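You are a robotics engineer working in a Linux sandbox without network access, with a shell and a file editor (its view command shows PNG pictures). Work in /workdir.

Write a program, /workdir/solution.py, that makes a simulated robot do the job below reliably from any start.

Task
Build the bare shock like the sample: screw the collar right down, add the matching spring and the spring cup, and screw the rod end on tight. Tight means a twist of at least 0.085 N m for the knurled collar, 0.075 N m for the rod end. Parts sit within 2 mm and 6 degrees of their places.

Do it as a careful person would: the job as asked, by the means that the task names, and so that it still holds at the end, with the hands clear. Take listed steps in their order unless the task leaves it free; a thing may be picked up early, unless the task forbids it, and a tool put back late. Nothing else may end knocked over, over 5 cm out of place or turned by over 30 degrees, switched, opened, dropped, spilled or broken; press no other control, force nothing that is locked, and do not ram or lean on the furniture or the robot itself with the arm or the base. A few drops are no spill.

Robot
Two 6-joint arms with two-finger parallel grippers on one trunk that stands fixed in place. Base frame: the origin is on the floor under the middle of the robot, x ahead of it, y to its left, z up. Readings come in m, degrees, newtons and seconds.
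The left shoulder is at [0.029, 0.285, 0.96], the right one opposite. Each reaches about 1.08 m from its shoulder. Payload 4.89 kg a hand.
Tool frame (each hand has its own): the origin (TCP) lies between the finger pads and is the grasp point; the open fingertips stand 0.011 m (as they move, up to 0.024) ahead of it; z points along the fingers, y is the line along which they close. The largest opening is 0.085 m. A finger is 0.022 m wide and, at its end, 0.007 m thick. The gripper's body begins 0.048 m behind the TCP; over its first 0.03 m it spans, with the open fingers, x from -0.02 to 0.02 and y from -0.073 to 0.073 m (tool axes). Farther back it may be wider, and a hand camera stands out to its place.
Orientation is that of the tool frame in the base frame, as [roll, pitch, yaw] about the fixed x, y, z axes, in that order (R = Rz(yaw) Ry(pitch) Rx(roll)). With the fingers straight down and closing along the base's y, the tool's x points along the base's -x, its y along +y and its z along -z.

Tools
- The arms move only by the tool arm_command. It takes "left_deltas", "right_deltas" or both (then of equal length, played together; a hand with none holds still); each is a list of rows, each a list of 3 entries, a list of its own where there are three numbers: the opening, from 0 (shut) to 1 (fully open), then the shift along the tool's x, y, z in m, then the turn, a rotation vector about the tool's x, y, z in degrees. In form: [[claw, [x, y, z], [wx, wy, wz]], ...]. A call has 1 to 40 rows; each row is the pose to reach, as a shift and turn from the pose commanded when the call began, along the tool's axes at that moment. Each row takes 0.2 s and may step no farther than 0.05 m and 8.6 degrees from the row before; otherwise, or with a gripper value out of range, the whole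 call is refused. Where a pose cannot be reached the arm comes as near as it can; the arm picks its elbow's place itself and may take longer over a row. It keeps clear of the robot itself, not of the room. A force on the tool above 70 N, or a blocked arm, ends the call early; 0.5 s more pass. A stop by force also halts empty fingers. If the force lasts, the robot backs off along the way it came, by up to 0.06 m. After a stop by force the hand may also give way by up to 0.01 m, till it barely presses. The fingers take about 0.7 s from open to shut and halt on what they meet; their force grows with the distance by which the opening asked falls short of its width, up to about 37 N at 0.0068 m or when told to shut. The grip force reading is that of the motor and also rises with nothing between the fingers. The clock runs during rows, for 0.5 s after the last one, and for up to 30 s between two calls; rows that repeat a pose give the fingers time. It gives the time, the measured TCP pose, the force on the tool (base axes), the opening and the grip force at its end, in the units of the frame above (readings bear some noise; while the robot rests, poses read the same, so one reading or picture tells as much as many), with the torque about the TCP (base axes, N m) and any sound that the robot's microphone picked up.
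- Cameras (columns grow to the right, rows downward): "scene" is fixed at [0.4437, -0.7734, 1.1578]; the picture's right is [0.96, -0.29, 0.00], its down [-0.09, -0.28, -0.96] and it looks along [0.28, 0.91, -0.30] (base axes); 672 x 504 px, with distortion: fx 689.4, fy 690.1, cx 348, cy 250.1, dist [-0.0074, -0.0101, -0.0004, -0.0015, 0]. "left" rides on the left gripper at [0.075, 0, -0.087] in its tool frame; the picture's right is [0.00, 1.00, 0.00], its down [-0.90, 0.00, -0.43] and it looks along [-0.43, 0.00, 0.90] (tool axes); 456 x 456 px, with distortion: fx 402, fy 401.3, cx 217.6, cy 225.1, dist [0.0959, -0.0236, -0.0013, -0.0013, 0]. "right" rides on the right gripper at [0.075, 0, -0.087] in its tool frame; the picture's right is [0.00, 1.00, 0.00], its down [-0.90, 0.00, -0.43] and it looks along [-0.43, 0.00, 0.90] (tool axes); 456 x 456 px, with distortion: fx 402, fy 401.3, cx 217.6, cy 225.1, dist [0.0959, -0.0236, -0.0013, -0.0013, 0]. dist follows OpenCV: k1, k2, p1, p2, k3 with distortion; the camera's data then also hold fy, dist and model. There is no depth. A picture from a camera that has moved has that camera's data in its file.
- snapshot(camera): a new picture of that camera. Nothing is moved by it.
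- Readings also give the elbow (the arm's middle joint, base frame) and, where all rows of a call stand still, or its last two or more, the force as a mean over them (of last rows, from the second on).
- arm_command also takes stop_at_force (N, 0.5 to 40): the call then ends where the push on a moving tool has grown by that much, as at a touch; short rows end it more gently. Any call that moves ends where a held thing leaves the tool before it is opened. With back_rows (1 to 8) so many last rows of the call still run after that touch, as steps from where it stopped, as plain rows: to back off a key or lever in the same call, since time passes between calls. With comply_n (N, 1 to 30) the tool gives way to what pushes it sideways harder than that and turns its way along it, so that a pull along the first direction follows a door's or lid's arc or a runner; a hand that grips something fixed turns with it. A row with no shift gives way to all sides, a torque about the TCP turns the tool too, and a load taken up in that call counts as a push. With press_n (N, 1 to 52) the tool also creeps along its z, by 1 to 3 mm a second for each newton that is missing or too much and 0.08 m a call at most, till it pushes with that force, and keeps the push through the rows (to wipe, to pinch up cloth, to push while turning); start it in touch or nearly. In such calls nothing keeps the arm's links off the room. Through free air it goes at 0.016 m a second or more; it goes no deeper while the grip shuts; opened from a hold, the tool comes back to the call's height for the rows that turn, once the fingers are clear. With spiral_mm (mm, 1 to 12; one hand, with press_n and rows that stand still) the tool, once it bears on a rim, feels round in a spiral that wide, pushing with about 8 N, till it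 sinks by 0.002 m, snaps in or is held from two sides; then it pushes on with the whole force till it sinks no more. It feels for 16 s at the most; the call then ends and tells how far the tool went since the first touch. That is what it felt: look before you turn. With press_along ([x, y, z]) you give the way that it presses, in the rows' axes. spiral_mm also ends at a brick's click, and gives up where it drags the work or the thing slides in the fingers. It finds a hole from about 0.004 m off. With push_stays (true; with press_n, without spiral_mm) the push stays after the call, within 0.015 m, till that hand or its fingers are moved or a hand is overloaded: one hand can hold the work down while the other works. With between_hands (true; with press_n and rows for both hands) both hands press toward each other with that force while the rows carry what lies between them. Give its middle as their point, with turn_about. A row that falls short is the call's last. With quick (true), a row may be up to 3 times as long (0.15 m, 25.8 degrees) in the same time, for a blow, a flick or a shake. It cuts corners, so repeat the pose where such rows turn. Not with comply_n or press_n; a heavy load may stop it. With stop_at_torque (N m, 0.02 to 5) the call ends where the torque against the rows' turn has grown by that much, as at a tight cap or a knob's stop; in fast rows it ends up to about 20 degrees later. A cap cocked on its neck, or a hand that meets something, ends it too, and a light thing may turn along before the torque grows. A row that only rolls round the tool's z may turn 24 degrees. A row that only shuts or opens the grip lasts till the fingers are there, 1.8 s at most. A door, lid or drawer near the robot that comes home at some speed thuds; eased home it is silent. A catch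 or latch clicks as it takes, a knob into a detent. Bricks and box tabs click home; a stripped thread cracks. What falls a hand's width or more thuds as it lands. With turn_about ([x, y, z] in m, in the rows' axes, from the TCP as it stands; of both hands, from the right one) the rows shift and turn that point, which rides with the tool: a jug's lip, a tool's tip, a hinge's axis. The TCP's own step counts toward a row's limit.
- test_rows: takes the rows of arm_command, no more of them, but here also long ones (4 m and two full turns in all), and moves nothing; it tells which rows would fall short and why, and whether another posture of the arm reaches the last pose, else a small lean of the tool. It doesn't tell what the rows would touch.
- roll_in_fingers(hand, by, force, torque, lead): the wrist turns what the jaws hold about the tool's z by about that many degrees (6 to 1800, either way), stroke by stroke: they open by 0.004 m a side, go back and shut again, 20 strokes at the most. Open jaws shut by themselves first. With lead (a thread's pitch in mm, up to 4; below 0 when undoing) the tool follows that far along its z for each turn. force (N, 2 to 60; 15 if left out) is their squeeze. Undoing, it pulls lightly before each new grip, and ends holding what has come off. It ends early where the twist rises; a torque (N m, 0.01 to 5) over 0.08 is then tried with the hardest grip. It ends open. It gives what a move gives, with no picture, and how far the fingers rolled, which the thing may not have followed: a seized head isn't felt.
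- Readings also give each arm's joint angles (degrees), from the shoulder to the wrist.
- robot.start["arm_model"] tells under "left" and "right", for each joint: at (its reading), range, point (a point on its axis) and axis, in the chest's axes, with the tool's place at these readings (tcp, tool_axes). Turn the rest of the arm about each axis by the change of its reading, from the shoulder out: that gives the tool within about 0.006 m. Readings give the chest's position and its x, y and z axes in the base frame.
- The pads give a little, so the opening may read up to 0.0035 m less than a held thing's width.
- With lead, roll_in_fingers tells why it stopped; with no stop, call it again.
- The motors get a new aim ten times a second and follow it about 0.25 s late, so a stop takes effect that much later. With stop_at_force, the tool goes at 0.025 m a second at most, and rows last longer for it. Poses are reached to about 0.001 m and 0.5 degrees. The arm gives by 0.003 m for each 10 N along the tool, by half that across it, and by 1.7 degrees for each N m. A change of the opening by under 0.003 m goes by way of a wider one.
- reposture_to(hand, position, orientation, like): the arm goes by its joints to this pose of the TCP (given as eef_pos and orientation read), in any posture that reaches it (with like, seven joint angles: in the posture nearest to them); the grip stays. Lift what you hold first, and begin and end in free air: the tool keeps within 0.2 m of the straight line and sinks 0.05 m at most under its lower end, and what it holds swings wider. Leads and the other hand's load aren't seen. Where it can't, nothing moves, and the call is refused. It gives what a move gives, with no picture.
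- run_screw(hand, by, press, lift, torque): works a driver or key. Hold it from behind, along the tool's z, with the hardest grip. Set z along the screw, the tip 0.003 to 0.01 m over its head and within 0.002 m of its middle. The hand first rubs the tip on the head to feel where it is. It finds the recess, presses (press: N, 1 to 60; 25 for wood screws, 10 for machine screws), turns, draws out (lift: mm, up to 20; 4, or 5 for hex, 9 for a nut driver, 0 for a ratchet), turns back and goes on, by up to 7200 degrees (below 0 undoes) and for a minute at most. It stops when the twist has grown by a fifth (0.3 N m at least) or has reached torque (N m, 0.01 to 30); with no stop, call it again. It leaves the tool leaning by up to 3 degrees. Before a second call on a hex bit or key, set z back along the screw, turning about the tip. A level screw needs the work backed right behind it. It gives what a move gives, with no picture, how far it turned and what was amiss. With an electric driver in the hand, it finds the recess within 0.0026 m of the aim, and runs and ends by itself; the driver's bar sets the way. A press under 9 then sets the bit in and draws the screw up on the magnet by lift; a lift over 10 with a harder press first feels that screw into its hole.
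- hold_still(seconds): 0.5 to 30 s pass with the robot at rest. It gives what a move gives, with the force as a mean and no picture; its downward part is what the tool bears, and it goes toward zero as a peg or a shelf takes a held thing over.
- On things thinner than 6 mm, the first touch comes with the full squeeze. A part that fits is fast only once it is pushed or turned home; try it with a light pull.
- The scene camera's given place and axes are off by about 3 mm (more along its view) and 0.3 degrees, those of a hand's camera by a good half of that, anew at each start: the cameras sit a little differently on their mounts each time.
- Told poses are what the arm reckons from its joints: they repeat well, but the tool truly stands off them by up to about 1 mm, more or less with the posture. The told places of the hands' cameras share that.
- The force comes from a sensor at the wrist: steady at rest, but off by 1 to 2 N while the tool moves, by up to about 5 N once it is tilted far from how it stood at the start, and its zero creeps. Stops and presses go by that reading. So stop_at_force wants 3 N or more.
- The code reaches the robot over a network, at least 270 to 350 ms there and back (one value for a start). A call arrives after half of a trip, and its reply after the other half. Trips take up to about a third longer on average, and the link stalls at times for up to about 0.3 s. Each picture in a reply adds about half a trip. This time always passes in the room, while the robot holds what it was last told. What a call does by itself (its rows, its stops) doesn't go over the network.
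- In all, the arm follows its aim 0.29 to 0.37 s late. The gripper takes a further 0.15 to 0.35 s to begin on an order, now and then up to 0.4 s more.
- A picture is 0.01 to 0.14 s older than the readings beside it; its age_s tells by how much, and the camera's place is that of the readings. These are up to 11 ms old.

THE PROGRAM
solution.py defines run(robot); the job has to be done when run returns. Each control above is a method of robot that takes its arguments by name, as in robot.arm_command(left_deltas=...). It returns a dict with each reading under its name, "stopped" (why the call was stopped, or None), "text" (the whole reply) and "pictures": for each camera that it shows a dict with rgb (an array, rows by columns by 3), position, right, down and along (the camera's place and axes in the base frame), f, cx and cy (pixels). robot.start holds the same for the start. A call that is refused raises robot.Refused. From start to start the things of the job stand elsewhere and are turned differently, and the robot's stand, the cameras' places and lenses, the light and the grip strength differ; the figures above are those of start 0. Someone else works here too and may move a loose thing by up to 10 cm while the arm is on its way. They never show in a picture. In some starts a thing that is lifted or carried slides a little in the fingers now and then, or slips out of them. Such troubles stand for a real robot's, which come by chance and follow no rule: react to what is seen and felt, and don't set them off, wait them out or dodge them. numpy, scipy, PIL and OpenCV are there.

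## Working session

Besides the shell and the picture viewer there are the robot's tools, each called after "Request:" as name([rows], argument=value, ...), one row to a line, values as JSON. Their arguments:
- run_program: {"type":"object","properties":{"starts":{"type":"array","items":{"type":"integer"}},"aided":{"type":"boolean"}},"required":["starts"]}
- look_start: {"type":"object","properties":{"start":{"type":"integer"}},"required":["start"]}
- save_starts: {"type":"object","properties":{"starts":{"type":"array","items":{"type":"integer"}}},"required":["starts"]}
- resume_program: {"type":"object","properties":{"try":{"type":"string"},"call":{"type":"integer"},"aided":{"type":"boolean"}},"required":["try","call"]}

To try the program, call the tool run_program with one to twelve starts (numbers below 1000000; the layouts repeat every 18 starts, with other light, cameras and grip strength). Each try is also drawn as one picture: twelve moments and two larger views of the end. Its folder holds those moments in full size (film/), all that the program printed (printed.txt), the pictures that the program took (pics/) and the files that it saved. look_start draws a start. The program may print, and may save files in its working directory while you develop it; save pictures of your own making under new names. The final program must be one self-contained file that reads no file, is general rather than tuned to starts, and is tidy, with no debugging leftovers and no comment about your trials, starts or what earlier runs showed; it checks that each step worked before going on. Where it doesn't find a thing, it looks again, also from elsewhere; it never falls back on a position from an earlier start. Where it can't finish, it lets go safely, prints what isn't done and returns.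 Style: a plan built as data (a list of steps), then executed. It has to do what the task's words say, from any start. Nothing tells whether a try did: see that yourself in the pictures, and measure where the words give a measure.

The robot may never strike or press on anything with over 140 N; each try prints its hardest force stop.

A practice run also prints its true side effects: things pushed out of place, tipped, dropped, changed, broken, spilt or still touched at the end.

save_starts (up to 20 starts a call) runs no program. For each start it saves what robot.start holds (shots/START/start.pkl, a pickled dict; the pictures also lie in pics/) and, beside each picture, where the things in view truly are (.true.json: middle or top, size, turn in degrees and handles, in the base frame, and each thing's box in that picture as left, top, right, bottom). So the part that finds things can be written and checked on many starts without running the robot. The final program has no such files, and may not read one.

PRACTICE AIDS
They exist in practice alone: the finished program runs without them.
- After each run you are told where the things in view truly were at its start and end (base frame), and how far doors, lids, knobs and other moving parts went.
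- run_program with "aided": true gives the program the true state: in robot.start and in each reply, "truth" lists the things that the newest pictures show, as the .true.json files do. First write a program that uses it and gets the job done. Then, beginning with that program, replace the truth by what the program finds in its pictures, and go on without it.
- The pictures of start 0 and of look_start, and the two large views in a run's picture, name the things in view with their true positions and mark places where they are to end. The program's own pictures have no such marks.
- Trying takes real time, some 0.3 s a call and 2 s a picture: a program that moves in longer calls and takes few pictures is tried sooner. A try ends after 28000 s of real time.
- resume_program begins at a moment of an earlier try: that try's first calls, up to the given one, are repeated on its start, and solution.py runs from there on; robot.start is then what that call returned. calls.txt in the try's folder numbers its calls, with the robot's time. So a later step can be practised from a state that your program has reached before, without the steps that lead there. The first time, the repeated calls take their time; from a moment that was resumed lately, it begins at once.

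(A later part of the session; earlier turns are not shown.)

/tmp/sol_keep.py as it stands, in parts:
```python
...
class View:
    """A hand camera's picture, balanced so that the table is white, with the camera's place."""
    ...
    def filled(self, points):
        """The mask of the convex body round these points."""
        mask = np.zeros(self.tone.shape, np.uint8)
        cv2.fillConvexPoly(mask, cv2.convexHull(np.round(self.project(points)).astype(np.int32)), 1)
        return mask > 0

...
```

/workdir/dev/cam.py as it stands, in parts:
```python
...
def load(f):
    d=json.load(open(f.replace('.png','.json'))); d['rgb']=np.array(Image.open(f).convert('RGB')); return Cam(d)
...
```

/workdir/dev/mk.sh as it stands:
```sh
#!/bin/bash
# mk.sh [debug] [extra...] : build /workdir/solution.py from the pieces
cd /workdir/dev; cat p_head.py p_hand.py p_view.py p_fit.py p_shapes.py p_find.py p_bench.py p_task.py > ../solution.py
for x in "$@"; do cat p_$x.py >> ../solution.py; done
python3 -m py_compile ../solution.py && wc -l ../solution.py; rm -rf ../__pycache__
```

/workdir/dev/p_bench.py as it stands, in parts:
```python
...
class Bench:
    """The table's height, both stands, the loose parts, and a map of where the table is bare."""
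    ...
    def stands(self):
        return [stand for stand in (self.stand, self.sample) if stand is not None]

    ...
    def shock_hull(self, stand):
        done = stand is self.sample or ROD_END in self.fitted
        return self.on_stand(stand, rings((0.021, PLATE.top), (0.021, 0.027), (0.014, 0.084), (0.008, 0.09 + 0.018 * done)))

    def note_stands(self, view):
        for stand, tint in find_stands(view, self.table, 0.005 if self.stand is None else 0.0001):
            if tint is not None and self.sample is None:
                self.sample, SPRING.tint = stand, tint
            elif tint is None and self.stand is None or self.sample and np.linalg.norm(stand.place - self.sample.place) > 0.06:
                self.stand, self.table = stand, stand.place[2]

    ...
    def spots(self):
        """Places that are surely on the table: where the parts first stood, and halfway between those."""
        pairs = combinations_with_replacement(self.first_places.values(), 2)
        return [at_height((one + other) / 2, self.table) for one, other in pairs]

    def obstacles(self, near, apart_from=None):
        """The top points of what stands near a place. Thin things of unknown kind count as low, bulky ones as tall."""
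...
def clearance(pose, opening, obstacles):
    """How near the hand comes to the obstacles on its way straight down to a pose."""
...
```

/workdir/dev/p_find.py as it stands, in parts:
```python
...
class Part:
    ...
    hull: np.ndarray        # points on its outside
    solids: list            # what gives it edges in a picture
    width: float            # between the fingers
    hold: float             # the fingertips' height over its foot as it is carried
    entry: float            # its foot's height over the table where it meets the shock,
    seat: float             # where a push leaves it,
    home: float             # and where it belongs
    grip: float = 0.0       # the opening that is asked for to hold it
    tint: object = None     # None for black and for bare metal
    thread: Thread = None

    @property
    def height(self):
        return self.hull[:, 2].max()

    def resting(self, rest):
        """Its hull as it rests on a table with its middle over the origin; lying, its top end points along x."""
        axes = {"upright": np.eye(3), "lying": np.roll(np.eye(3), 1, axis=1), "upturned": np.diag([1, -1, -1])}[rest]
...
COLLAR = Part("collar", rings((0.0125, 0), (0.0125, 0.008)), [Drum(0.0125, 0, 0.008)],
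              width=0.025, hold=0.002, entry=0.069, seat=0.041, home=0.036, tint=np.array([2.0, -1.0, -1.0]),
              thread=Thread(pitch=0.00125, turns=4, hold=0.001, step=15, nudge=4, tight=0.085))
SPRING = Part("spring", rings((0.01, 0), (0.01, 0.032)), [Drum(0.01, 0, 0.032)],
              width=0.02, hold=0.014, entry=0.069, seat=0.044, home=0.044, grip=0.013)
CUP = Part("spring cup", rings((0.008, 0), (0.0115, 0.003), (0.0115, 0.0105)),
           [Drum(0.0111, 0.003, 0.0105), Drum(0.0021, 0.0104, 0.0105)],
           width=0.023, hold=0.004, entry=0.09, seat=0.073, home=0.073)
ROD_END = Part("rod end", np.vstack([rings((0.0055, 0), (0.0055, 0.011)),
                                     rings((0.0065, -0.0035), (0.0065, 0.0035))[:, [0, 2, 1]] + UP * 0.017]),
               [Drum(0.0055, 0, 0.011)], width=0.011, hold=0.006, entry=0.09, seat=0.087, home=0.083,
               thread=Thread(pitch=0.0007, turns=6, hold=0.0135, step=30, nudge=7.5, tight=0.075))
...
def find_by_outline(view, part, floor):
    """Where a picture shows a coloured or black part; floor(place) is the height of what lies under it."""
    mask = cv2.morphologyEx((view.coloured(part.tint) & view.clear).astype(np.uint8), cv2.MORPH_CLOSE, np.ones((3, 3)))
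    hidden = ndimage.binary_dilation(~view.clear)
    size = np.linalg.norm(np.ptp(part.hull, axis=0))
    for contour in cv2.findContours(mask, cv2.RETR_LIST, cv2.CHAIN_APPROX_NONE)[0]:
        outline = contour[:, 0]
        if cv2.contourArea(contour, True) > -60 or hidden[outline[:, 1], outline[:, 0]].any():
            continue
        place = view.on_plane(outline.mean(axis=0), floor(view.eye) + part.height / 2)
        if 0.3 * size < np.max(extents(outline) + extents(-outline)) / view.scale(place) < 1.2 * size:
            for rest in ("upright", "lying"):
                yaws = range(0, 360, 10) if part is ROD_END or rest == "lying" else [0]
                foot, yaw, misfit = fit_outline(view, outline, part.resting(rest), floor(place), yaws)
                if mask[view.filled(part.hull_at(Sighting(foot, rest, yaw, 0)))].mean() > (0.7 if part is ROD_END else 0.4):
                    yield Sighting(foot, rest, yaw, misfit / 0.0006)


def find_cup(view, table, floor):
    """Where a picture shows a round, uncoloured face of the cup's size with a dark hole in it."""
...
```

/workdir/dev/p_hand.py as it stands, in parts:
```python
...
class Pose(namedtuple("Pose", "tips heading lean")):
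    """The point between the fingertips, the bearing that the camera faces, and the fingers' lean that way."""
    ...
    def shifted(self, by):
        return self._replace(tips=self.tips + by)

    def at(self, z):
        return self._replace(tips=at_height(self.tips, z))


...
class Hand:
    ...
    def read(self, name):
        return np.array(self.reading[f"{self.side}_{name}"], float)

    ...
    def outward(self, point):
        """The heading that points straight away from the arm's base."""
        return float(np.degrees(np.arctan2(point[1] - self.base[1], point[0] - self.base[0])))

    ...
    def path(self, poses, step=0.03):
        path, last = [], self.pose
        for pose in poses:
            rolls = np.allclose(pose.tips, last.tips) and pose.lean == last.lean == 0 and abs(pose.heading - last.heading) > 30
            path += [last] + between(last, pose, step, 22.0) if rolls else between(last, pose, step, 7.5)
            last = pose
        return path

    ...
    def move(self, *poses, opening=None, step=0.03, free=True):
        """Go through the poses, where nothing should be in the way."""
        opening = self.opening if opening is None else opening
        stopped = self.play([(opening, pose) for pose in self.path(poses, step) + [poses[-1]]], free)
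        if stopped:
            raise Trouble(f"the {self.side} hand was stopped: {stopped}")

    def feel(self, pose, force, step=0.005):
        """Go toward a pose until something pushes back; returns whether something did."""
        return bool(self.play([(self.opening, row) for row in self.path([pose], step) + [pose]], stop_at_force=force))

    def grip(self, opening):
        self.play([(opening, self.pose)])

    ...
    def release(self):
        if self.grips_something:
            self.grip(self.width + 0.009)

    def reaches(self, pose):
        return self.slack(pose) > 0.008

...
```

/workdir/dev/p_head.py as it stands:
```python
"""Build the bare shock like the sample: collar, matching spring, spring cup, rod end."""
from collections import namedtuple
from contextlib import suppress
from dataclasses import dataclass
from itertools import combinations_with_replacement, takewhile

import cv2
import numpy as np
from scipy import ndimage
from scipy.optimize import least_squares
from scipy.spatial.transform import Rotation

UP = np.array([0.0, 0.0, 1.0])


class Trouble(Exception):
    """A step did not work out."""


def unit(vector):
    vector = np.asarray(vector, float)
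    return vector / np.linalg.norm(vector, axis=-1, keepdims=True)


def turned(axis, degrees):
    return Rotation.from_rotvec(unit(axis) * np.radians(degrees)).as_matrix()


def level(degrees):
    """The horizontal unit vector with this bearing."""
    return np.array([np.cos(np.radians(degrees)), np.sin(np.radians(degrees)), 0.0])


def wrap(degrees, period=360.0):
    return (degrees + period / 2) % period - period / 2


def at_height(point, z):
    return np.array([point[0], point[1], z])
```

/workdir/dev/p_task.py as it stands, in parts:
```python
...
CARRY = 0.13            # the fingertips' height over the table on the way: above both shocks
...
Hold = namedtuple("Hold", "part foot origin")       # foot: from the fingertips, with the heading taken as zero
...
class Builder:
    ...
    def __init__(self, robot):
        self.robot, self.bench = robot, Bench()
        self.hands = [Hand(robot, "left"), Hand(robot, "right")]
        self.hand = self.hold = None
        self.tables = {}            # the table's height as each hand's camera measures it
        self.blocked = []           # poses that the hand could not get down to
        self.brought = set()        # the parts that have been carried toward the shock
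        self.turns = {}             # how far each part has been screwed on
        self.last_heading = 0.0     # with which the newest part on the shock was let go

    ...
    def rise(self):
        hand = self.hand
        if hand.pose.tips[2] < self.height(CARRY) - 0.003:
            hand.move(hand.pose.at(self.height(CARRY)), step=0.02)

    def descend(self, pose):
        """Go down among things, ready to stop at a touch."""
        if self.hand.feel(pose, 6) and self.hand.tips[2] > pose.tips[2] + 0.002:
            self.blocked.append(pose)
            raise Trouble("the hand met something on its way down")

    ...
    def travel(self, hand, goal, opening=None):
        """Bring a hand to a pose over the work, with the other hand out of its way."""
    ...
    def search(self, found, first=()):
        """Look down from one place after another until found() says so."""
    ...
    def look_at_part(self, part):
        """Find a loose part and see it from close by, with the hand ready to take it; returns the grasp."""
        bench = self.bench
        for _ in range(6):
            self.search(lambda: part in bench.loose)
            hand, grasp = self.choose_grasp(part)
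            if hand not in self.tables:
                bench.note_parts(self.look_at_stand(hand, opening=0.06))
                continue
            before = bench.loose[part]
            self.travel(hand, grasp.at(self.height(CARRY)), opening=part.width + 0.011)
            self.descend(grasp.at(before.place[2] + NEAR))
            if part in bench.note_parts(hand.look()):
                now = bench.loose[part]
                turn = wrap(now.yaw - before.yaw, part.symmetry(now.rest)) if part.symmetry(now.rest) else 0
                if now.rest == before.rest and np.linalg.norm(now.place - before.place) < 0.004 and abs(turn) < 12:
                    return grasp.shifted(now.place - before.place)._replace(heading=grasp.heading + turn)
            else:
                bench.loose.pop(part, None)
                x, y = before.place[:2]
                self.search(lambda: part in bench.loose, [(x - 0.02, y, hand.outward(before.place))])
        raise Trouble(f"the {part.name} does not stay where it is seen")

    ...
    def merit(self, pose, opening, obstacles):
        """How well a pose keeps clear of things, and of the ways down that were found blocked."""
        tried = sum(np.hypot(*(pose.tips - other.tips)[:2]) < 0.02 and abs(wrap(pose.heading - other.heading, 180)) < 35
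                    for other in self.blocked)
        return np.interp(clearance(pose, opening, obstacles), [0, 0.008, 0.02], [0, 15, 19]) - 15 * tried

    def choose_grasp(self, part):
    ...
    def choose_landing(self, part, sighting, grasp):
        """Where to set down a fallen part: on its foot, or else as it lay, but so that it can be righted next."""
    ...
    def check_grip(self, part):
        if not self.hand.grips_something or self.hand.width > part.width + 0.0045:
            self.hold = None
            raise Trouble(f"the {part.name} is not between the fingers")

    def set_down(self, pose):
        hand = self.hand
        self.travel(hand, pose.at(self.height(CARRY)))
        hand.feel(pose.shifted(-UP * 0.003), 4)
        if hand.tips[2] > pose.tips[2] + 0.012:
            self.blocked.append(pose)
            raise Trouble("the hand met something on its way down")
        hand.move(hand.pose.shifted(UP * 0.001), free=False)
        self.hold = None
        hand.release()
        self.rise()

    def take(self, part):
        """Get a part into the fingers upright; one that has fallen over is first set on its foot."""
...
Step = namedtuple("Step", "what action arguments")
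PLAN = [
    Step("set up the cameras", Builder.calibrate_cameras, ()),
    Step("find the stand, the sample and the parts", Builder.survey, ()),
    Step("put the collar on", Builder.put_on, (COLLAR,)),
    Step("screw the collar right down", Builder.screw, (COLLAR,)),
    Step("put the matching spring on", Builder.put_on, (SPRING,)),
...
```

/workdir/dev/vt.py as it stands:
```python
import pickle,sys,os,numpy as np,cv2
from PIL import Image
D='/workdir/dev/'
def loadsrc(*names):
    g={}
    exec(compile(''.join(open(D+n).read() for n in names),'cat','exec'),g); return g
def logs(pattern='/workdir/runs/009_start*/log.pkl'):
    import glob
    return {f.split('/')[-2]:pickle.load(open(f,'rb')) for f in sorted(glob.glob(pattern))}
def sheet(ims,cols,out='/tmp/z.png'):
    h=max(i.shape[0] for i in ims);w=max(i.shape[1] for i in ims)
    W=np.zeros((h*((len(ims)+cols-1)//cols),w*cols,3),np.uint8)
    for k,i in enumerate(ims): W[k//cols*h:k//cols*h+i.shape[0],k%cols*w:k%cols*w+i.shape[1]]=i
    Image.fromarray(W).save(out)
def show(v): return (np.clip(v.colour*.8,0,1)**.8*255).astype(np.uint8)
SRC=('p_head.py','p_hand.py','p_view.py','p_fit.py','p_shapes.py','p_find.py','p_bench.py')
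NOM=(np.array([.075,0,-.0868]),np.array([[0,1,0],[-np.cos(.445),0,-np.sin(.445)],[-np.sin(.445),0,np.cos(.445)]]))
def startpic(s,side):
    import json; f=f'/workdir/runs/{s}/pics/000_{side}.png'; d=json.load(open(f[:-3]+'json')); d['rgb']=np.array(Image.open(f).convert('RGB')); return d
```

View /workdir/start0/pics/000_scene.png

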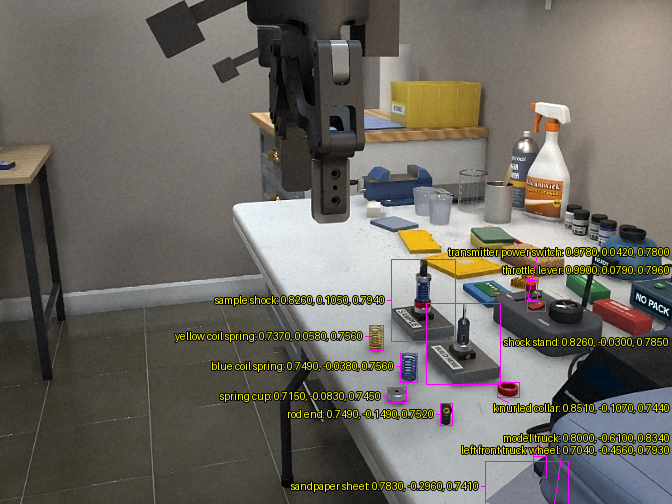

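```bash
cd /workdir/dev; cat > /tmp/t2.py <<'E'
import sys; sys.path.insert(0,'/workdir/dev')
from vt import *
g=loadsrc(*SRC); globals().update({k:v for k,v in g.items() if not k.startswith('__')})
L=pickle.load(open('/workdir/runs/014_start57/log.pkl','rb'))
b=Bench()
for p in L[2:4]:
    v=View(p,p['mount'],*p['hand']); b.note_stands(v)
print(SPRING.tint,b.table)
for i in range(29,49):
    p=L[i]; v=View(p,p['mount'],*p['hand']); t=p['truth'].get('blue coil spring')
    if not t: continue
    b.table=p['table']
    for s in b.stands(): v.clear&=~v.filled(b.shock_hull(s))
    print(i,p['tag'][:20],[(s.rest[:2],np.round((s.place-t['centre'])[:2]*1000,1).tolist(),round(wrap(s.yaw-t['yaw']-90,180)),round(s.misfit,1)) for s in find_by_outline(v,SPRING,b.floor)])
E
python3 /tmp/t2.py
```

```text
[-0.34424925 -0.11229553  0.46120927] 0.7401440648546018
29 look<search<topple [('up', [-3.1, -1.6], 87, 6.3), ('ly', [-0.5, -1.9], 2, 1.5)]
30 look<search<topple []
31 look<search<topple [('up', [-2.3, -1.2], -35, 5.4), ('ly', [-0.3, -0.6], 0, 1.2)]
32 look<search<topple []
33 look<search<topple [('up', [-3.2, -3.7], -32, 4.0), ('ly', [-0.3, -0.3], -5, 3.2)]
34 look<search<topple [('up', [-4.0, -0.8], 67, 7.8), ('ly', [-0.1, -2.1], 3, 1.8)]
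35 look<search<topple []
36 look<search<topple [('up', [0.9, -4.4], -18, 4.5), ('ly', [-0.0, -1.1], -6, 2.5)]
37 look<search<topple [('up', [-2.3, 2.8], -87, 3.8), ('ly', [-1.2, -0.6], 1, 0.6)]
38 look<look_at_stand<l [('up', [-1.0, 1.2], -76, 4.4), ('ly', [-1.0, -0.7], 1, 0.7)]
39 look<look_at_part<ta [('up', [-2.6, -8.4], 73, 2.6), ('ly', [-1.0, 0.8], -4, 1.5)]
40 look<search<look_at_ [('up', [-3.4, 0.5], 89, 6.4), ('ly', [-1.1, -0.6], 1, 1.1)]
41 look<search<look_at_ []
42 look<search<look_at_ [('up', [-2.3, -1.4], -74, 5.2), ('ly', [-0.3, -0.8], -1, 1.1)]
43 look<search<look_at_ []
44 look<search<look_at_ [('up', [-3.1, -4.4], -21, 4.2), ('ly', [-0.3, -0.5], -4, 3.1)]
45 look<search<look_at_ [('up', [-3.7, -0.9], 77, 7.5), ('ly', [0.1, -2.2], 2, 1.5)]
46 look<search<look_at_ []
47 look<search<look_at_ [('up', [0.7, -3.4], 22, 4.2), ('ly', [-0.2, 0.0], -5, 2.5)]
48 look<search<look_at_ [('up', [-2.2, 3.1], 3, 3.7), ('ly', [-1.1, -0.6], 2, 0.6)]
```

```bash
cd /workdir/dev; python3 - <<'E'
import re
def sub(f,a,b,n=1):
    s=open(f).read(); assert s.count(a)>=1,(f,a); open(f,'w').write(s.replace(a,b) if n==0 else s.replace(a,b,n))
sub('p_find.py','''    tint: object = None     # None for black and for bare metal
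''','''    ragged: float = 0.0006  # how far its outline in a picture may stray from its hull
    tint: object = None     # None for black and for bare metal
''')
sub('p_find.py','home=0.044, grip=0.013)','home=0.044, grip=0.013, ragged=0.0012)')
sub('p_find.py','misfit / 0.0006)','misfit / part.ragged)')
sub('p_task.py','''        self.blocked = []           # poses that the hand could not get down to
''','''        self.failed = []            # poses that were of no use, each with the turn that leads to a like one
''')
sub('p_task.py','self.blocked.append(pose)','self.failed.append((pose, 180))',0)
sub('p_task.py','''                bench.loose.pop(part, None)
''','''                bench.loose.pop(part, None)
                self.failed.append((grasp, 360))
''')
sub('p_task.py','''        """How well a pose keeps clear of things, and of the ways down that were found blocked."""
        tried = sum(np.hypot(*(pose.tips - other.tips)[:2]) < 0.02 and abs(wrap(pose.heading - other.heading, 180)) < 35
                    for other in self.blocked)
''','''        """How well a pose keeps clear of things, and of the poses that were of no use."""
        tried = sum(np.hypot(*(pose.tips - other.tips)[:2]) < 0.02 and abs(wrap(pose.heading - other.heading, period)) < 35
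                    for other, period in self.failed)
''')
sub('p_task.py','''        hand.feel(pose.shifted(-UP * 0.003), 4)
        if hand.tips''','''        hand.feel(pose.shifted(-UP * 0.003), 4)
        self.check_grip(self.hold.part)
        if hand.tips''')
E
cat > p_drop.py <<'E'


# ================= practice only: knock parts over on purpose and have them righted
_rng = np.random.default_rng()
def topple(self, part, how):
    bench = self.bench
    if how == "flip":
        grasp = self.look_at_part(part); s = bench.loose[part]._replace(rest="upturned"); bench.loose[part] = s
        hand, grasp = self.choose_grasp(part); self.travel(hand, grasp.at(self.height(CARRY)), opening=part.width + .011)
        self.descend(grasp); hand.grip(0); del bench.loose[part]; self.hold = Hold(part, np.zeros(3), grasp)
        pose = self.choose_landing(part, s, grasp); self.set_down(pose); spot = pose.tips
    else:
        self.take(part); hand = self.hand; opts = []
        for _ in range(200):
            spot = bench.spots()[_rng.integers(10)] + np.append(_rng.uniform(-.01, .01, 2), 0)
            pose = Pose(spot + UP * (0.035 if how == "tip" else CARRY), hand.outward(spot) + _rng.uniform(-150, 150), -50 if how == "tip" else self.hold.origin.lean)
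            if hand.reaches(pose) and hand.reaches(pose.at(self.height(CARRY))) and spot[0] > bench.stand.place[0] - .125:
                ob = bench.obstacles(spot); opts.append((min(np.hypot(*(ob - spot)[:, :2].T).min(), .035) + clearance(pose, .04, ob), pose))
        pose = max(opts, key=lambda o: o[0])[1]; spot = pose.tips
        self.travel(hand, pose.at(self.height(CARRY))); hand.move(pose); self.hold = None; hand.release(); self.rise()
    print("toppled", part.name, how, np.round(spot, 3))
    with suppress(Trouble):
        self.search(lambda: part in bench.loose, [(spot[0] - .02, spot[1], 0)])
    print("seen", part.name, part in bench.loose and bench.loose[part].rest)

def fetch(self, part):
    if part not in self.bench.loose: return
    self.take(part); self.set_down(self.hold.origin); print("fetched", part.name)

PLAN[2:2 if BUILD else None] = [Step("%s %s" % (n, p.name), f, a) for p, how in DROPS for n, f, a in (("topple", topple, (p, how)), ("fetch", fetch, (p,)))]
TRIES = 2
E
cat > p_d1.py <<'E'
DROPS = [(CUP, "flip"), (SPRING, "tip"), (ROD_END, "tip"), (COLLAR, "flip"), (CUP, "drop"), (SPRING, "drop"), (ROD_END, "drop"), (COLLAR, "drop")]; BUILD = False
E
./mk.sh debug d1 drop
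cat > /tmp/t3.py <<'E'
import sys; sys.path.insert(0,'/workdir/dev')
from vt import *
g=loadsrc(*SRC); globals().update({k:v for k,v in g.items() if not k.startswith('__')})
import glob
for f in sorted(glob.glob('/workdir/runs/01[24]_start*/log.pkl')):
    L=pickle.load(open(f,'rb')); out=[]
    for i,p in enumerate(L[:60]):
        t=p['truth'].get('spring cup')
        if not t or t['centre'][2]>.75 or not p['stand'] or 'look' not in p['tag']: continue
        v=View(p,p['mount'],*p['hand']); b=Bench(); b.table=p['table']
        S=[s for s in find_cup(v,b.table,b.floor) if np.hypot(*(s.place-t['centre'])[:2])<.01]
        if S: out.append('%d:%s'%(i,'/'.join('%.2f'%s.misfit for s in S[:2])))
    print(f.split('/')[-2],' '.join(out[:22]))
E
python3 /tmp/t3.py
```

```text
1293 ../solution.py
012_start44 4:0.37/0.92 6:0.14/1.00 13:0.19/0.91 15:0.13/0.89 19:0.28/1.05 20:0.23/1.02 23:0.10/0.88 24:0.38/0.97
012_start48 4:0.37/0.81 7:0.17/0.82 8:0.37/0.85 9:0.38/0.86 12:0.25/1.07 13:0.37/0.93 14:0.29/1.03 18:0.15/0.80 19:0.39/0.92 22:0.17/1.03 23:0.31/0.81 24:0.32/0.81 29:0.35/1.09 31:0.18/1.04
012_start54 3:0.27/0.65 7:0.25/0.89 15:0.35/0.83 17:0.23/0.62 23:0.33/0.85
014_start45 3:0.42/0.84 10:0.13/0.71 11:0.16/0.76 12:0.30/1.05 16:0.18/0.81 17:0.46/0.88 18:0.22/0.78 19:0.37/0.77 20:0.12/0.69 21:0.32/1.01 25:0.16/0.81 26:0.51/0.83 27:0.24/0.77 28:0.41/0.83 29:0.15/0.73 30:0.29/0.99 34:0.17/0.84 35:0.53/0.83 36:0.27/0.80 37:0.31/0.77 38:0.12/0.70 39:0.30/1.00
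014_start50 5:0.27/0.82 15:0.34/0.64 21:0.33/0.82 23:0.78/0.89 30:0.37/0.70 32:0.84/0.91 33:0.35/0.65 37:0.46/0.69 41:0.79 42:0.23/0.68 46:0.55/0.77 48:0.38/0.71 50:0.80/0.84 51:0.29/0.70 55:0.45/0.73
014_start57 3:0.02/0.53 5:0.51/0.75 10:0.15/0.72 17:0.05/0.64 29:0.22/0.75 31:0.15/0.63 33:0.39/0.88 34:0.13/0.73 36:0.24/0.79 37:0.17/0.80 40:0.23/0.73 42:0.08/0.59 44:0.37/0.85 45:0.17/0.73 47:0.21/0.76 48:0.15/0.77 50:0.18/0.68 52:0.19/0.53 54:0.33/0.91 55:0.14/0.72 57:0.21/0.77 58:0.16/0.77
```

Request:
run_program(starts=[45,57,58,61], aided=true)

```text
start 45: the program ran to its end; ended at 560 s after 243 calls; force stops 0; side effects: none; picture: runs/015_start45/film.png
truly, at the start (base frame, m): blue coil spring middle [0.737, 0.139, 0.756], turned -100.0 degrees; spring cup middle [0.765, 0.011, 0.745], turned -35.0 degrees; knurled collar middle [0.92, -0.078, 0.744], turned -56.0 degrees; rod end middle [0.872, -0.098, 0.752], turned 16.0 degrees; yellow coil spring middle [0.787, 0.108, 0.756], turned -20.0 degrees; sample shock middle [0.876, 0.155, 0.794], turned -90.0 degrees; left tow shackle middle [0.822, -0.31, 0.827], turned to 0.0 degrees (shut 0.0, open 100.0); left front truck wheel middle [0.754, -0.406, 0.793], turned to 0.0 degrees (shut 0.0, open 360.0); tie rod middle [0.838, -0.374, 0.806], slid to 0.0 (shut -0.008, open 0.008); right tow shackle middle [0.878, -0.31, 0.827], turned to 0.0 degrees (shut 0.0, open 100.0); sandpaper sheet middle [0.833, -0.246, 0.741], its own corners [[0.856, -0.194, 0.74], [0.777, -0.237, 0.74], [0.81, -0.298, 0.74], [0.889, -0.256, 0.74]], 100% lying open; shock stand middle [0.876, 0.02, 0.785], turned -90.0 degrees; temperature dial middle [0.912, -0.252, 0.816], turned to 0.0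 degrees (shut 0.0, open 240.0)
truly, at the end (base frame, m): 
truly, parts that move: left tow shackle turns from 0 (shut) to 100 (open) degrees: 0 at the start, 0 to 0.1 on the way, 0.1 at the end; left front truck wheel turns from 0 (shut) to 360 (open) degrees: 0 at the start, 0 to 0.3 on the way, 0.3 at the end; tie rod slides from -8 (shut) to 8 (open) mm: 0 at the start, -6.6 to 0 on the way, -6.6 at the end; right tow shackle turns from 0 (shut) to 100 (open) degrees: 0 at the start, 0 to 0 on the way, 0 at the end; temperature dial turns from 0 (shut) to 240 (open) degrees: 0 at the start, 0 to 0 on the way, 0 at the end; soldering station switch turns from -12 (shut) to 12 (open) degrees: -12 at the start, -12 to -12 on the way, -12 at the end; right steering knuckle turns from -14 (shut) to 14 (open) degrees: 0 at the start, 0 to 0 on the way, 0 at the end; transmitter power switch turns from -12 (shut) to 12 (open) degrees: -12 at the start, -12 to -12 on the way, -12 at the end
[44] toppled spring cup flip [0.765 0.01  0.76 ]
[46] seen spring cup upright
[65] fetched spring cup
[84] toppled spring tip [ 0.816 -0.05   0.775]
[86] seen spring lying
[122] fetched spring
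[136] topple rod end: the right hand was stopped: stopped in row 1 (right hand): the held thing left the tool; the commanded pose is now the measured one
[241] topple rod end: the rod end does not stay where it is seen
[243] Not done: topple rod end; fetch rod end; topple collar; fetch collar; topple spring cup; fetch spring cup; topple spring; fetch spring; topple rod end; fetch rod end; topple collar; fetch collar

start 57: the program ran to its end; ended at 209 s after 87 calls; force stops 0; side effects: truck was pushed out of place; truck shell came off; picture: runs/015_start57/film.png
truly, at the start (base frame, m): blue coil spring middle [0.727, 0.11, 0.756], turned -9.0 degrees; spring cup middle [0.695, -0.084, 0.745], turned 21.0 degrees; knurled collar middle [0.798, -0.146, 0.744], turned -117.0 degrees; rod end middle [0.702, -0.048, 0.752], turned 5.0 degrees; yellow coil spring middle [0.737, 0.058, 0.756], turned -20.0 degrees; left tow shackle middle [0.772, -0.36, 0.827], turned to 0.0 degrees (shut 0.0, open 100.0); sample shock middle [0.826, 0.105, 0.794], turned -90.0 degrees; left front truck wheel middle [0.704, -0.456, 0.793], turned to 0.0 degrees (shut 0.0, open 360.0); left steering knuckle middle [0.73, -0.453, 0.795], turned to 0.0 degrees (shut -14.0, open 14.0); right tow shackle middle [0.828, -0.36, 0.827], turned to 0.0 degrees (shut 0.0, open 100.0); tie rod middle [0.788, -0.424, 0.806], slid to 0.0 (shut -0.008, open 0.008); sandpaper sheet middle [0.783, -0.296, 0.741], its own corners [[0.806, -0.244, 0.74], [0.727, -0.287, 0.74], [0.76, -0.348, 0.74], [0.839, -0.306, 0.74]], 100% lying open; temperature dial middle [0.862, -0.302, 0.816], turned to 0.0 degrees (shut 0.0, open 240.0); shock stand middle [0.826, -0.03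, 0.785], turned -90.0 degrees; soldering station switch middle [0.844, -0.254, 0.762], turned to -12.0 degrees (shut -12.0, open 12.0); throttle lever middle [0.99, 0.079, 0.796], slid to -0.0 (shut -0.022, open 0.022)
truly, at the end (base frame, m): blue coil spring middle [0.706, 0.068, 0.756], turned -172.0 degrees; spring cup middle [0.745, -0.128, 0.745], turned -130.0 degrees; knurled collar middle [0.798, -0.146, 0.744], turned -117.0 degrees; rod end middle [0.702, -0.048, 0.752], turned 5.0 degrees; left tow shackle middle [0.751, -0.415, 0.827], turned to 2.0 degrees (shut 0.0, open 100.0); right tow shackle middle [0.807, -0.41, 0.827], turned to 2.2 degrees (shut 0.0, open 100.0); left front truck wheel middle [0.691, -0.517, 0.793], turned to -48.8 degrees (shut 0.0, open 360.0); left steering knuckle middle [0.716, -0.511, 0.795], turned to 1.1 degrees (shut -14.0, open 14.0); tie rod middle [0.772, -0.477, 0.806], slid to 0.0005 (shut -0.008, open 0.008); sandpaper sheet middle [0.783, -0.296, 0.741], its own corners [[0.806, -0.244, 0.74], [0.727, -0.287, 0.74], [0.76, -0.348, 0.74], [0.839, -0.306, 0.74]], 100% lying open; temperature dial middle [0.862, -0.302, 0.816], turned to 0.0 degrees (shut 0.0, open 240.0); yellow coil spring middle [0.737, 0.062, 0.756], turned -19.0 degrees; sample shock middle [0.826, 0.105, 0.794], turned -90.0 degrees; soldering station middle [0.967, -0.3, 0.794], turned -90.0 degrees
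truly, parts that move: left tow shackle turns from 0 (shut) to 100 (open) degrees: 0 at the start, 0 to 4.1 on the way, 2 at the end; left front truck wheel turns from 0 (shut) to 360 (open) degrees: 0 at the start, -48.8 to 0 on the way, -48.8 at the end; left steering knuckle turns from -14 (shut) to 14 (open) degrees: 0 at the start, 0 to 1.1 on the way, 1.1 at the end; right tow shackle turns from 0 (shut) to 100 (open) degrees: 0 at the start, 0 to 4.7 on the way, 2.2 at the end; tie rod slides from -8 (shut) to 8 (open) mm: 0 at the start, 0 to 0.5 on the way, 0.5 at the end; temperature dial turns from 0 (shut) to 240 (open) degrees: 0 at the start, 0 to 0 on the way, 0 at the end; soldering station switch turns from -12 (shut) to 12 (open) degrees: -12 at the start, -12 to -12 on the way, -12 at the end; throttle lever slides from -22 (shut) to 22 (open) mm: -0 at the start, -0 to -0 on the way, -0 at the end
[23] topple spring cup: the right hand was stopped: stopped in row 20 (right hand): the held thing left the tool; the commanded pose is now the measured one
[48] toppled spring cup flip [ 0.747 -0.115  0.761]
[50] seen spring cup upright
[57] fetch spring cup: the spring cup is not between the fingers
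[67] topple spring: the right hand was stopped: stopped in row 7 (right hand): the held thing left the tool; the commanded pose is now the measured one
[85] topple spring: the left hand was stopped: stopped in row 5 (left hand): the held thing left the tool; the commanded pose is now the measured one
[87] Not done: topple spring; fetch spring; topple rod end; fetch rod end; topple collar; fetch collar; topple spring cup; fetch spring cup; topple spring; fetch spring; topple rod end; fetch rod end; topple collar; fetch collar

start 58: the program ran to its end; ended at 269 s after 107 calls; force stops 0; side effects: none; picture: runs/015_start58/film.png
truly, at the start (base frame, m): blue coil spring middle [0.783, 0.086, 0.756], turned -70.0 degrees; spring cup middle [0.765, 0.01, 0.745], turned -160.0 degrees; knurled collar middle [0.91, -0.046, 0.744], turned -60.0 degrees; rod end middle [0.81, -0.034, 0.752], turned 144.0 degrees; left tow shackle middle [0.822, -0.26, 0.827], turned to 0.0 degrees (shut 0.0, open 100.0); left front truck wheel middle [0.754, -0.356, 0.793], turned to 0.0 degrees (shut 0.0, open 360.0); left steering knuckle middle [0.78, -0.353, 0.795], turned to 0.0 degrees (shut -14.0, open 14.0); right tow shackle middle [0.878, -0.26, 0.827], turned to 0.0 degrees (shut 0.0, open 100.0); tie rod middle [0.838, -0.324, 0.806], slid to 0.0 (shut -0.008, open 0.008); sandpaper sheet middle [0.833, -0.196, 0.741], its own corners [[0.856, -0.144, 0.74], [0.777, -0.187, 0.74], [0.81, -0.248, 0.74], [0.889, -0.206, 0.74]], 100% lying open; temperature dial middle [0.912, -0.202, 0.816], turned to 0.0 degrees (shut 0.0, open 240.0); soldering station switch middle [0.894, -0.154, 0.762], turned to -12.0 degrees (shut -12.0, open 12.0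); yellow coil spring middle [0.787, 0.158, 0.756], turned -20.0 degrees; right steering knuckle middle [0.92, -0.353, 0.795], turned to 0.0 degrees (shut -14.0, open 14.0); model truck middle [0.85, -0.51, 0.834], turned -90.0 degrees; soldering station middle [1.017, -0.2, 0.794], turned -90.0 degrees
truly, at the end (base frame, m): blue coil spring middle [0.783, 0.086, 0.756], turned -70.0 degrees; spring cup middle [0.849, -0.045, 0.752], turned -168.0 degrees; knurled collar middle [0.91, -0.046, 0.744], turned -60.0 degrees; rod end middle [0.808, -0.03, 0.752], turned 145.0 degrees; left front truck wheel middle [0.754, -0.356, 0.793], turned to 0.0 degrees (shut 0.0, open 360.0); left steering knuckle middle [0.78, -0.353, 0.795], turned to 0.0 degrees (shut -14.0, open 14.0); left tow shackle middle [0.822, -0.26, 0.827], turned to 0.0 degrees (shut 0.0, open 100.0); tie rod middle [0.838, -0.324, 0.806], slid to 0.0 (shut -0.008, open 0.008); yellow coil spring middle [0.787, 0.158, 0.756], turned -20.0 degrees; right tow shackle middle [0.878, -0.26, 0.827], turned to 0.0 degrees (shut 0.0, open 100.0); model truck middle [0.85, -0.51, 0.834], turned -90.0 degrees; sandpaper sheet middle [0.833, -0.196, 0.741], its own corners [[0.856, -0.144, 0.74], [0.777, -0.187, 0.74], [0.81, -0.248, 0.74], [0.889, -0.206, 0.74]], 100% lying open; truck body shell middle [0.85, -0.533, 0.892], turned -90.0 degrees; small screw middle [0.864, -0.231, 0.742], turned 10.0 degrees; temperature dial middle [0.912, -0.202, 0.816], turned to 0.0 degrees (shut 0.0, open 240.0); sample shock middle [0.876, 0.205, 0.794], turned -90.0 degrees
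truly, parts that move: left tow shackle turns from 0 (shut) to 100 (open) degrees: 0 at the start, 0 to 0 on the way, 0 at the end; left front truck wheel turns from 0 (shut) to 360 (open) degrees: 0 at the start, 0 to 0 on the way, 0 at the end; left steering knuckle turns from -14 (shut) to 14 (open) degrees: 0 at the start, 0 to 0 on the way, 0 at the end; right tow shackle turns from 0 (shut) to 100 (open) degrees: 0 at the start, 0 to 0 on the way, 0 at the end; tie rod slides from -8 (shut) to 8 (open) mm: 0 at the start, 0 to 0 on the way, 0 at the end; temperature dial turns from 0 (shut) to 240 (open) degrees: 0 at the start, 0 to 0 on the way, 0 at the end; soldering station switch turns from -12 (shut) to 12 (open) degrees: -12 at the start, -12 to -12 on the way, -12 at the end; right steering knuckle turns from -14 (shut) to 14 (open) degrees: 0 at the start, 0 to 0 on the way, 0 at the end
[32] toppled spring cup flip [ 0.86 -0.04  0.76]
[34] seen spring cup upright
[70] fetch spring cup: the spring cup does not stay where it is seen
[106] fetch spring cup: the spring cup does not stay where it is seen
[107] Not done: fetch spring cup; topple spring; fetch spring; topple rod end; fetch rod end; topple collar; fetch collar; topple spring cup; fetch spring cup; topple spring; fetch spring; topple rod end; fetch rod end; topple collar; fetch collar

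start 61: the program ran to its end; ended at 415 s after 167 calls; force stops 0; side effects: none; picture: runs/015_start61/film.png
truly, at the start (base frame, m): blue coil spring middle [0.708, 0.067, 0.756], turned -77.0 degrees; spring cup middle [0.729, -0.004, 0.745], turned -169.0 degrees; knurled collar middle [0.889, -0.092, 0.744], turned 117.0 degrees; rod end middle [0.813, -0.062, 0.752], turned -109.0 degrees; yellow coil spring middle [0.737, 0.108, 0.756], turned -20.0 degrees; left tow shackle middle [0.772, -0.31, 0.827], turned to 0.0 degrees (shut 0.0, open 100.0); sample shock middle [0.826, 0.155, 0.794], turned -90.0 degrees; left front truck wheel middle [0.704, -0.406, 0.793], turned to 0.0 degrees (shut 0.0, open 360.0); left steering knuckle middle [0.73, -0.403, 0.795], turned to 0.0 degrees (shut -14.0, open 14.0); right tow shackle middle [0.828, -0.31, 0.827], turned to 0.0 degrees (shut 0.0, open 100.0); tie rod middle [0.788, -0.374, 0.806], slid to 0.0 (shut -0.008, open 0.008); sandpaper sheet middle [0.783, -0.246, 0.741], its own corners [[0.806, -0.194, 0.74], [0.727, -0.237, 0.74], [0.76, -0.298, 0.74], [0.839, -0.256, 0.74]], 100% lying open; temperature dial middle [0.862, -0.252, 0.816], turned to 0.0 degrees (shut 0.0, open 240.0); shock stand middle [0.826, 0.02, 0.785], turned -90.0 degrees; soldering station switch middle [0.844, -0.204, 0.762], turned to -12.0 degrees (shut -12.0, open 12.0)
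truly, at the end (base frame, m): blue coil spring middle [0.702, 0.078, 0.756], turned 59.0 degrees; spring cup middle [0.703, -0.005, 0.745], turned 170.0 degrees; knurled collar middle [0.889, -0.092, 0.744], turned 117.0 degrees; rod end middle [0.72, -0.019, 0.746], turned -133.0 degrees; left tow shackle middle [0.772, -0.31, 0.827], turned to 0.0 degrees (shut 0.0, open 100.0); left front truck wheel middle [0.704, -0.406, 0.793], turned to 0.0 degrees (shut 0.0, open 360.0); left steering knuckle middle [0.73, -0.403, 0.795], turned to 0.0 degrees (shut -14.0, open 14.0); tie rod middle [0.788, -0.374, 0.806], slid to 0.0 (shut -0.008, open 0.008); right tow shackle middle [0.828, -0.31, 0.827], turned to 0.0 degrees (shut 0.0, open 100.0); sandpaper sheet middle [0.783, -0.246, 0.741], its own corners [[0.806, -0.194, 0.74], [0.727, -0.237, 0.74], [0.76, -0.298, 0.74], [0.839, -0.256, 0.74]], 100% lying open; yellow coil spring middle [0.737, 0.108, 0.756], turned -20.0 degrees; temperature dial middle [0.862, -0.252, 0.816], turned to 0.0 degrees (shut 0.0, open 240.0); model truck middle [0.8, -0.56, 0.834], turned -90.0 degrees; soldering station switch middle [0.844, -0.204, 0.762], turned to -12.0 degrees (shut -12.0, open 12.0); right steering knuckle middle [0.87, -0.403, 0.795], turned to 0.0 degrees (shut -14.0, open 14.0); sample shock middle [0.826, 0.155, 0.794], turned -90.0 degrees
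truly, parts that move: left tow shackle turns from 0 (shut) to 100 (open) degrees: 0 at the start, 0 to 0 on the way, 0 at the end; left front truck wheel turns from 0 (shut) to 360 (open) degrees: 0 at the start, 0 to 0 on the way, 0 at the end; left steering knuckle turns from -14 (shut) to 14 (open) degrees: 0 at the start, 0 to 0 on the way, 0 at the end; right tow shackle turns from 0 (shut) to 100 (open) degrees: 0 at the start, 0 to 0 on the way, 0 at the end; tie rod slides from -8 (shut) to 8 (open) mm: 0 at the start, 0 to 0 on the way, 0 at the end; temperature dial turns from 0 (shut) to 240 (open) degrees: 0 at the start, 0 to 0 on the way, 0 at the end; soldering station switch turns from -12 (shut) to 12 (open) degrees: -12 at the start, -12 to -12 on the way, -12 at the end; right steering knuckle turns from -14 (shut) to 14 (open) degrees: 0 at the start, 0 to 0 on the way, 0 at the end
[30] toppled spring cup flip [ 0.728 -0.004  0.76 ]
[32] seen spring cup upright
[39] fetch spring cup: the spring cup is not between the fingers
[56] toppled spring tip [0.728 0.04  0.775]
[60] seen spring lying
[91] fetch spring: the left hand was stopped: stopped in row 17 (left hand): the held thing left the tool; the commanded pose is now the measured one
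[112] toppled rod end tip [0.756 0.012 0.775]
[114] seen rod end lying
[133] fetch rod end: the hand met something on its way down
[165] fetch rod end: the rod end does not stay where it is seen
[167] Not done: fetch rod end; topple collar; fetch collar; topple spring cup; fetch spring cup; topple spring; fetch spring; topple rod end; fetch rod end; topple collar; fetch collar
```

```bash
cd /workdir/runs
grep -v PIC 015_start57/trace.txt | cut -c1-190 | sed -n 1,62p
```

```text
1 t2 l move<calibrate_cameras tips 0.5496 0.2941 0.9997 hd -0.1 ln -0.0 w 0.0853 F [0.1, 0.0, 0.5] tw 0.020  
3 t4 r move<calibrate_cameras tips 0.5501 -0.2939 0.9998 hd -0.0 ln -0.0 w 0.0853 F [-0.1, 0.0, 0.6] tw 0.000  
5 t7 l move<travel<search tips 0.6504 0.1205 0.9599 hd -26.7 ln 10.1 w 0.0853 F [-0.3, 0.4, 0.1] tw -0.000  
6 t9 l move<travel<search tips 0.7695 0.1199 0.9592 hd 0.1 ln -0.3 w 0.0853 F [0.1, 0.2, -0.2] tw 0.010  
8 t14 l move<park<travel tips 0.5503 0.2944 0.9995 hd -0.3 ln -0.0 w 0.0853 F [0.1, 0.0, -0.1] tw 0.020  
9 t17 r move<travel<search tips 0.6501 -0.0691 0.9600 hd 30.6 ln 10.1 w 0.0853 F [0.1, -1.0, -0.1] tw 0.012  
10 t19 r move<travel<search tips 0.7704 -0.0705 0.9592 hd -0.0 ln -0.1 w 0.0853 F [-0.1, -0.4, 0.3] tw 0.000  
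12 t23 r move<travel<look_at_stand tips 0.8254 -0.0307 0.8714 hd 26.8 ln -0.0 w 0.0605 F [0.4, -0.3, 0.2] tw 0.010  
14 t26 r move<travel<look_at_part tips 0.6955 -0.0848 0.8712 hd 72.9 ln 0.1 w 0.0343 F [0.4, -0.3, 0.5] tw -0.010  
15 t30 r feel<descend<look_at_part tips 0.6947 -0.0852 0.7965 hd 72.9 ln -0.3 w 0.0343 F [0.0, -0.2, 0.5] tw 0.000 {'stop_at_force': 6} 
17 t34 r move<rise<travel tips 0.6949 -0.0854 0.8702 hd 72.9 ln -0.3 w 0.0343 F [0.3, -0.5, 0.1] tw 0.011  
18 t36 r move<travel<topple tips 0.6957 -0.0849 0.8705 hd 89.9 ln 0.1 w 0.0343 F [0.1, -0.4, 0.6] tw -0.010  
19 t42 r feel<descend<topple tips 0.6946 -0.0846 0.7420 hd 89.9 ln 0.1 w 0.0343 F [0.2, -0.5, 1.3] tw 0.010 {'stop_at_force': 6} 
20 t44 r grip<topple tips 0.6945 -0.0846 0.7421 hd 89.9 ln -0.2 w 0.0227 F [0.0, -0.5, 1.1] tw 0.000  
21 t47 r move<rise<travel tips 0.6941 -0.0847 0.8709 hd 89.9 ln -0.2 w 0.0227 F [0.2, -0.4, 0.2] tw -0.010  
23 t52 r move<travel<set_down tips 0.7329 -0.0924 0.8710 hd -44.6 ln -0.0 w 0.0000 F [-0.1, -0.2, -0.1] tw 0.010  stopped in row 20 (right hand): the held thing left the tool; the commanded 
## topple spring cup: the right hand was stopped: stopped in row 20 (right hand): the held thing left the tool; the commanded pose is now the measured one
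24 t57 r move<park<travel tips 0.5500 -0.2937 1.0003 hd -0.1 ln 0.1 w 0.0000 F [0.0, 0.2, 0.0] tw 0.010  
25 t59 l move<travel<search tips 0.6496 0.1198 0.9601 hd -26.9 ln 9.8 w 0.0853 F [-0.2, 0.3, 0.1] tw -0.002  
26 t61 l move<travel<search tips 0.7701 0.1203 0.9600 hd 0.1 ln 0.1 w 0.0853 F [0.0, 0.2, -0.1] tw 0.020  
28 t66 l move<park<travel tips 0.5506 0.2941 0.9999 hd -0.2 ln 0.1 w 0.0853 F [0.1, -0.2, -0.4] tw 0.010  
29 t68 r move<travel<search tips 0.6493 -0.0703 0.9601 hd 30.9 ln 10.0 w 0.0848 F [-0.4, -1.5, 0.6] tw 0.006  
30 t71 r move<travel<search tips 0.7700 -0.0698 0.9598 hd 0.2 ln -0.2 w 0.0848 F [-0.1, -0.3, 0.3] tw 0.000  
32 t74 r move<travel<look_at_part tips 0.7259 -0.0954 0.8705 hd -19.1 ln -0.0 w 0.0340 F [0.7, -0.4, 1.2] tw 0.021  
33 t78 r feel<descend<look_at_part tips 0.7257 -0.0955 0.7957 hd -19.0 ln -0.0 w 0.0340 F [0.2, -0.3, 0.8] tw 0.010 {'stop_at_force': 6} 
35 t82 r move<rise<travel tips 0.7257 -0.0951 0.8711 hd -19.0 ln -0.1 w 0.0340 F [0.0, -0.2, 0.0] tw 0.000  
36 t86 r move<travel<topple tips 0.7286 -0.0890 0.8702 hd 60.1 ln 48.0 w 0.0340 F [-1.1, -1.7, 0.2] tw 0.065  
37 t92 r feel<descend<topple tips 0.7292 -0.0881 0.7503 hd 60.1 ln 48.0 w 0.0340 F [-1.0, -1.9, 0.5] tw 0.046 {'stop_at_force': 6} 
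38 t93 r grip<topple tips 0.7292 -0.0881 0.7503 hd 60.1 ln 48.0 w 0.0227 F [-1.1, -1.7, 0.4] tw 0.070  
39 t97 r move<rise<travel tips 0.7289 -0.0881 0.8705 hd 60.1 ln 48.0 w 0.0227 F [-0.7, -1.8, -1.0] tw 0.048  
41 t103 r move<travel<set_down tips 0.7472 -0.1153 0.8710 hd -96.1 ln -68.1 w 0.0227 F [-1.8, -1.2, -0.3] tw 0.079  
43 t110 r feel<set_down<topple tips 0.7462 -0.1145 0.7573 hd -96.2 ln -68.0 w 0.0227 F [-2.3, -1.7, 0.2] tw 0.055 {'stop_at_force': 4} 
45 t112 r move<set_down<topple tips 0.7468 -0.1150 0.7585 hd -96.1 ln -68.0 w 0.0227 F [-2.5, -1.5, 0.4] tw 0.055  
47 t114 r grip<release<set_down tips 0.7467 -0.1150 0.7585 hd -96.0 ln -68.0 w 0.0316 F [-2.3, -1.3, 0.3] tw 0.061  
48 t116 r move<rise<set_down tips 0.7462 -0.1154 0.8703 hd -96.1 ln -68.0 w 0.0316 F [-2.2, -1.0, -0.4] tw 0.049  
## toppled spring cup flip [ 0.747 -0.115  0.761]
49 t120 r move<travel<search tips 0.7269 -0.1149 0.9605 hd -0.1 ln 0.1 w 0.0853 F [0.3, -0.4, 0.5] tw -0.010  
## seen spring cup upright
51 t124 r move<travel<look_at_part tips 0.7438 -0.1294 0.8704 hd 22.8 ln -0.2 w 0.0335 F [-0.2, 0.0, 0.4] tw 0.010  
52 t128 r feel<descend<look_at_part tips 0.7438 -0.1290 0.7959 hd 22.8 ln -0.1 w 0.0335 F [-0.2, -0.4, 0.6] tw 0.000 {'stop_at_force': 6} 
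54 t130 r move<take<fetch tips 0.7438 -0.1290 0.7959 hd 22.8 ln -0.1 w 0.0335 F [-0.1, -0.4, 0.6] tw 0.010  
55 t134 r feel<descend<take tips 0.7433 -0.1294 0.7446 hd 23.3 ln -0.1 w 0.0335 F [-0.2, -0.5, 0.9] tw 0.000 {'stop_at_force': 6} 
56 t136 r grip<take<fetch tips 0.7436 -0.1290 0.7504 hd 23.3 ln -0.0 w 0.0000 F [-2.2, -0.8, 11.2] tw -0.010  
## fetch spring cup: the spring cup is not between the fingers
58 t137 r move<rise<let_go tips 0.7431 -0.1299 0.7584 hd 23.3 ln -0.3 w 0.0000 F [0.2, -1.1, 0.4] tw 0.001  stopped in row 3 (right hand): the held thing left the tool; the commanded pose is
59 t140 r move<rise<travel tips 0.7419 -0.1298 0.8715 hd 23.3 ln -0.1 w 0.0000 F [-0.4, -0.3, -0.1] tw -0.010  
60 t143 r move<travel<look_at_part tips 0.7263 0.1096 0.8706 hd -51.5 ln -0.1 w 0.0308 F [-0.3, -0.7, 0.2] tw 0.000  
61 t148 r feel<descend<look_at_part tips 0.7269 0.1096 0.7954 hd -51.4 ln -0.1 w 0.0308 F [-0.5, -0.5, 0.7] tw 0.010 {'stop_at_force': 6} 
63 t150 r move<take<topple tips 0.7268 0.1096 0.7956 hd -51.4 ln -0.1 w 0.0308 F [-0.6, -0.2, 0.6] tw 0.010  
64 t153 r feel<descend<take tips 0.7276 0.1097 0.7549 hd -51.4 ln -0.1 w 0.0308 F [0.0, 0.1, 0.2] tw 0.000 {'stop_at_force': 6} 
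65 t154 r grip<take<topple tips 0.7277 0.1096 0.7550 hd -51.4 ln 0.4 w 0.0200 F [-0.2, -0.1, 0.4] tw -0.000  
67 t160 r move<rise<travel tips 0.7269 0.1101 0.8703 hd -51.4 ln 0.4 w 0.0132 F [0.1, -0.7, 0.1] tw -0.001  stopped in row 7 (right hand): the held thing left the tool; the commanded pose is
## topple spring: the right hand was stopped: stopped in row 7 (right hand): the held thing left the tool; the commanded pose is now the measured one
68 t166 r move<park<travel tips 0.5496 -0.2944 0.9998 hd 0.0 ln 0.0 w 0.0132 F [-0.4, 0.1, 0.3] tw -0.010  
69 t168 l move<travel<search tips 0.6500 0.1203 0.9604 hd -26.8 ln 10.1 w 0.0853 F [-0.1, 0.6, 0.8] tw -0.027  
70 t170 l move<travel<search tips 0.7694 0.1197 0.9603 hd -0.1 ln -0.3 w 0.0853 F [-0.3, 0.0, 0.2] tw 0.010  
72 t175 l move<travel<look_at_stand tips 0.8259 -0.0313 0.8704 hd -30.5 ln 0.2 w 0.0605 F [0.3, 0.6, -0.1] tw 0.000  
74 t178 l move<travel<look_at_part tips 0.7730 0.0491 0.8702 hd 2.5 ln 0.2 w 0.0313 F [0.3, 0.2, 0.0] tw -0.010  
75 t182 l feel<descend<look_at_part tips 0.7731 0.0481 0.7959 hd 2.4 ln -0.3 w 0.0313 F [0.5, 0.1, 0.1] tw 0.020 {'stop_at_force': 6} 
77 t184 l move<take<topple tips 0.7732 0.0481 0.7961 hd 2.4 ln -0.3 w 0.0313 F [0.0, 0.0, 0.6] tw 0.010  
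78 t188 l feel<descend<take tips 0.7726 0.0472 0.7540 hd 2.4 ln -0.3 w 0.0313 F [0.3, 0.0, 0.3] tw 0.010 {'stop_at_force': 6} 
79 t189 l grip<take<topple tips 0.7727 0.0472 0.7540 hd 2.4 ln 0.2 w 0.0200 F [0.3, 0.6, 0.2] tw -0.010  
```

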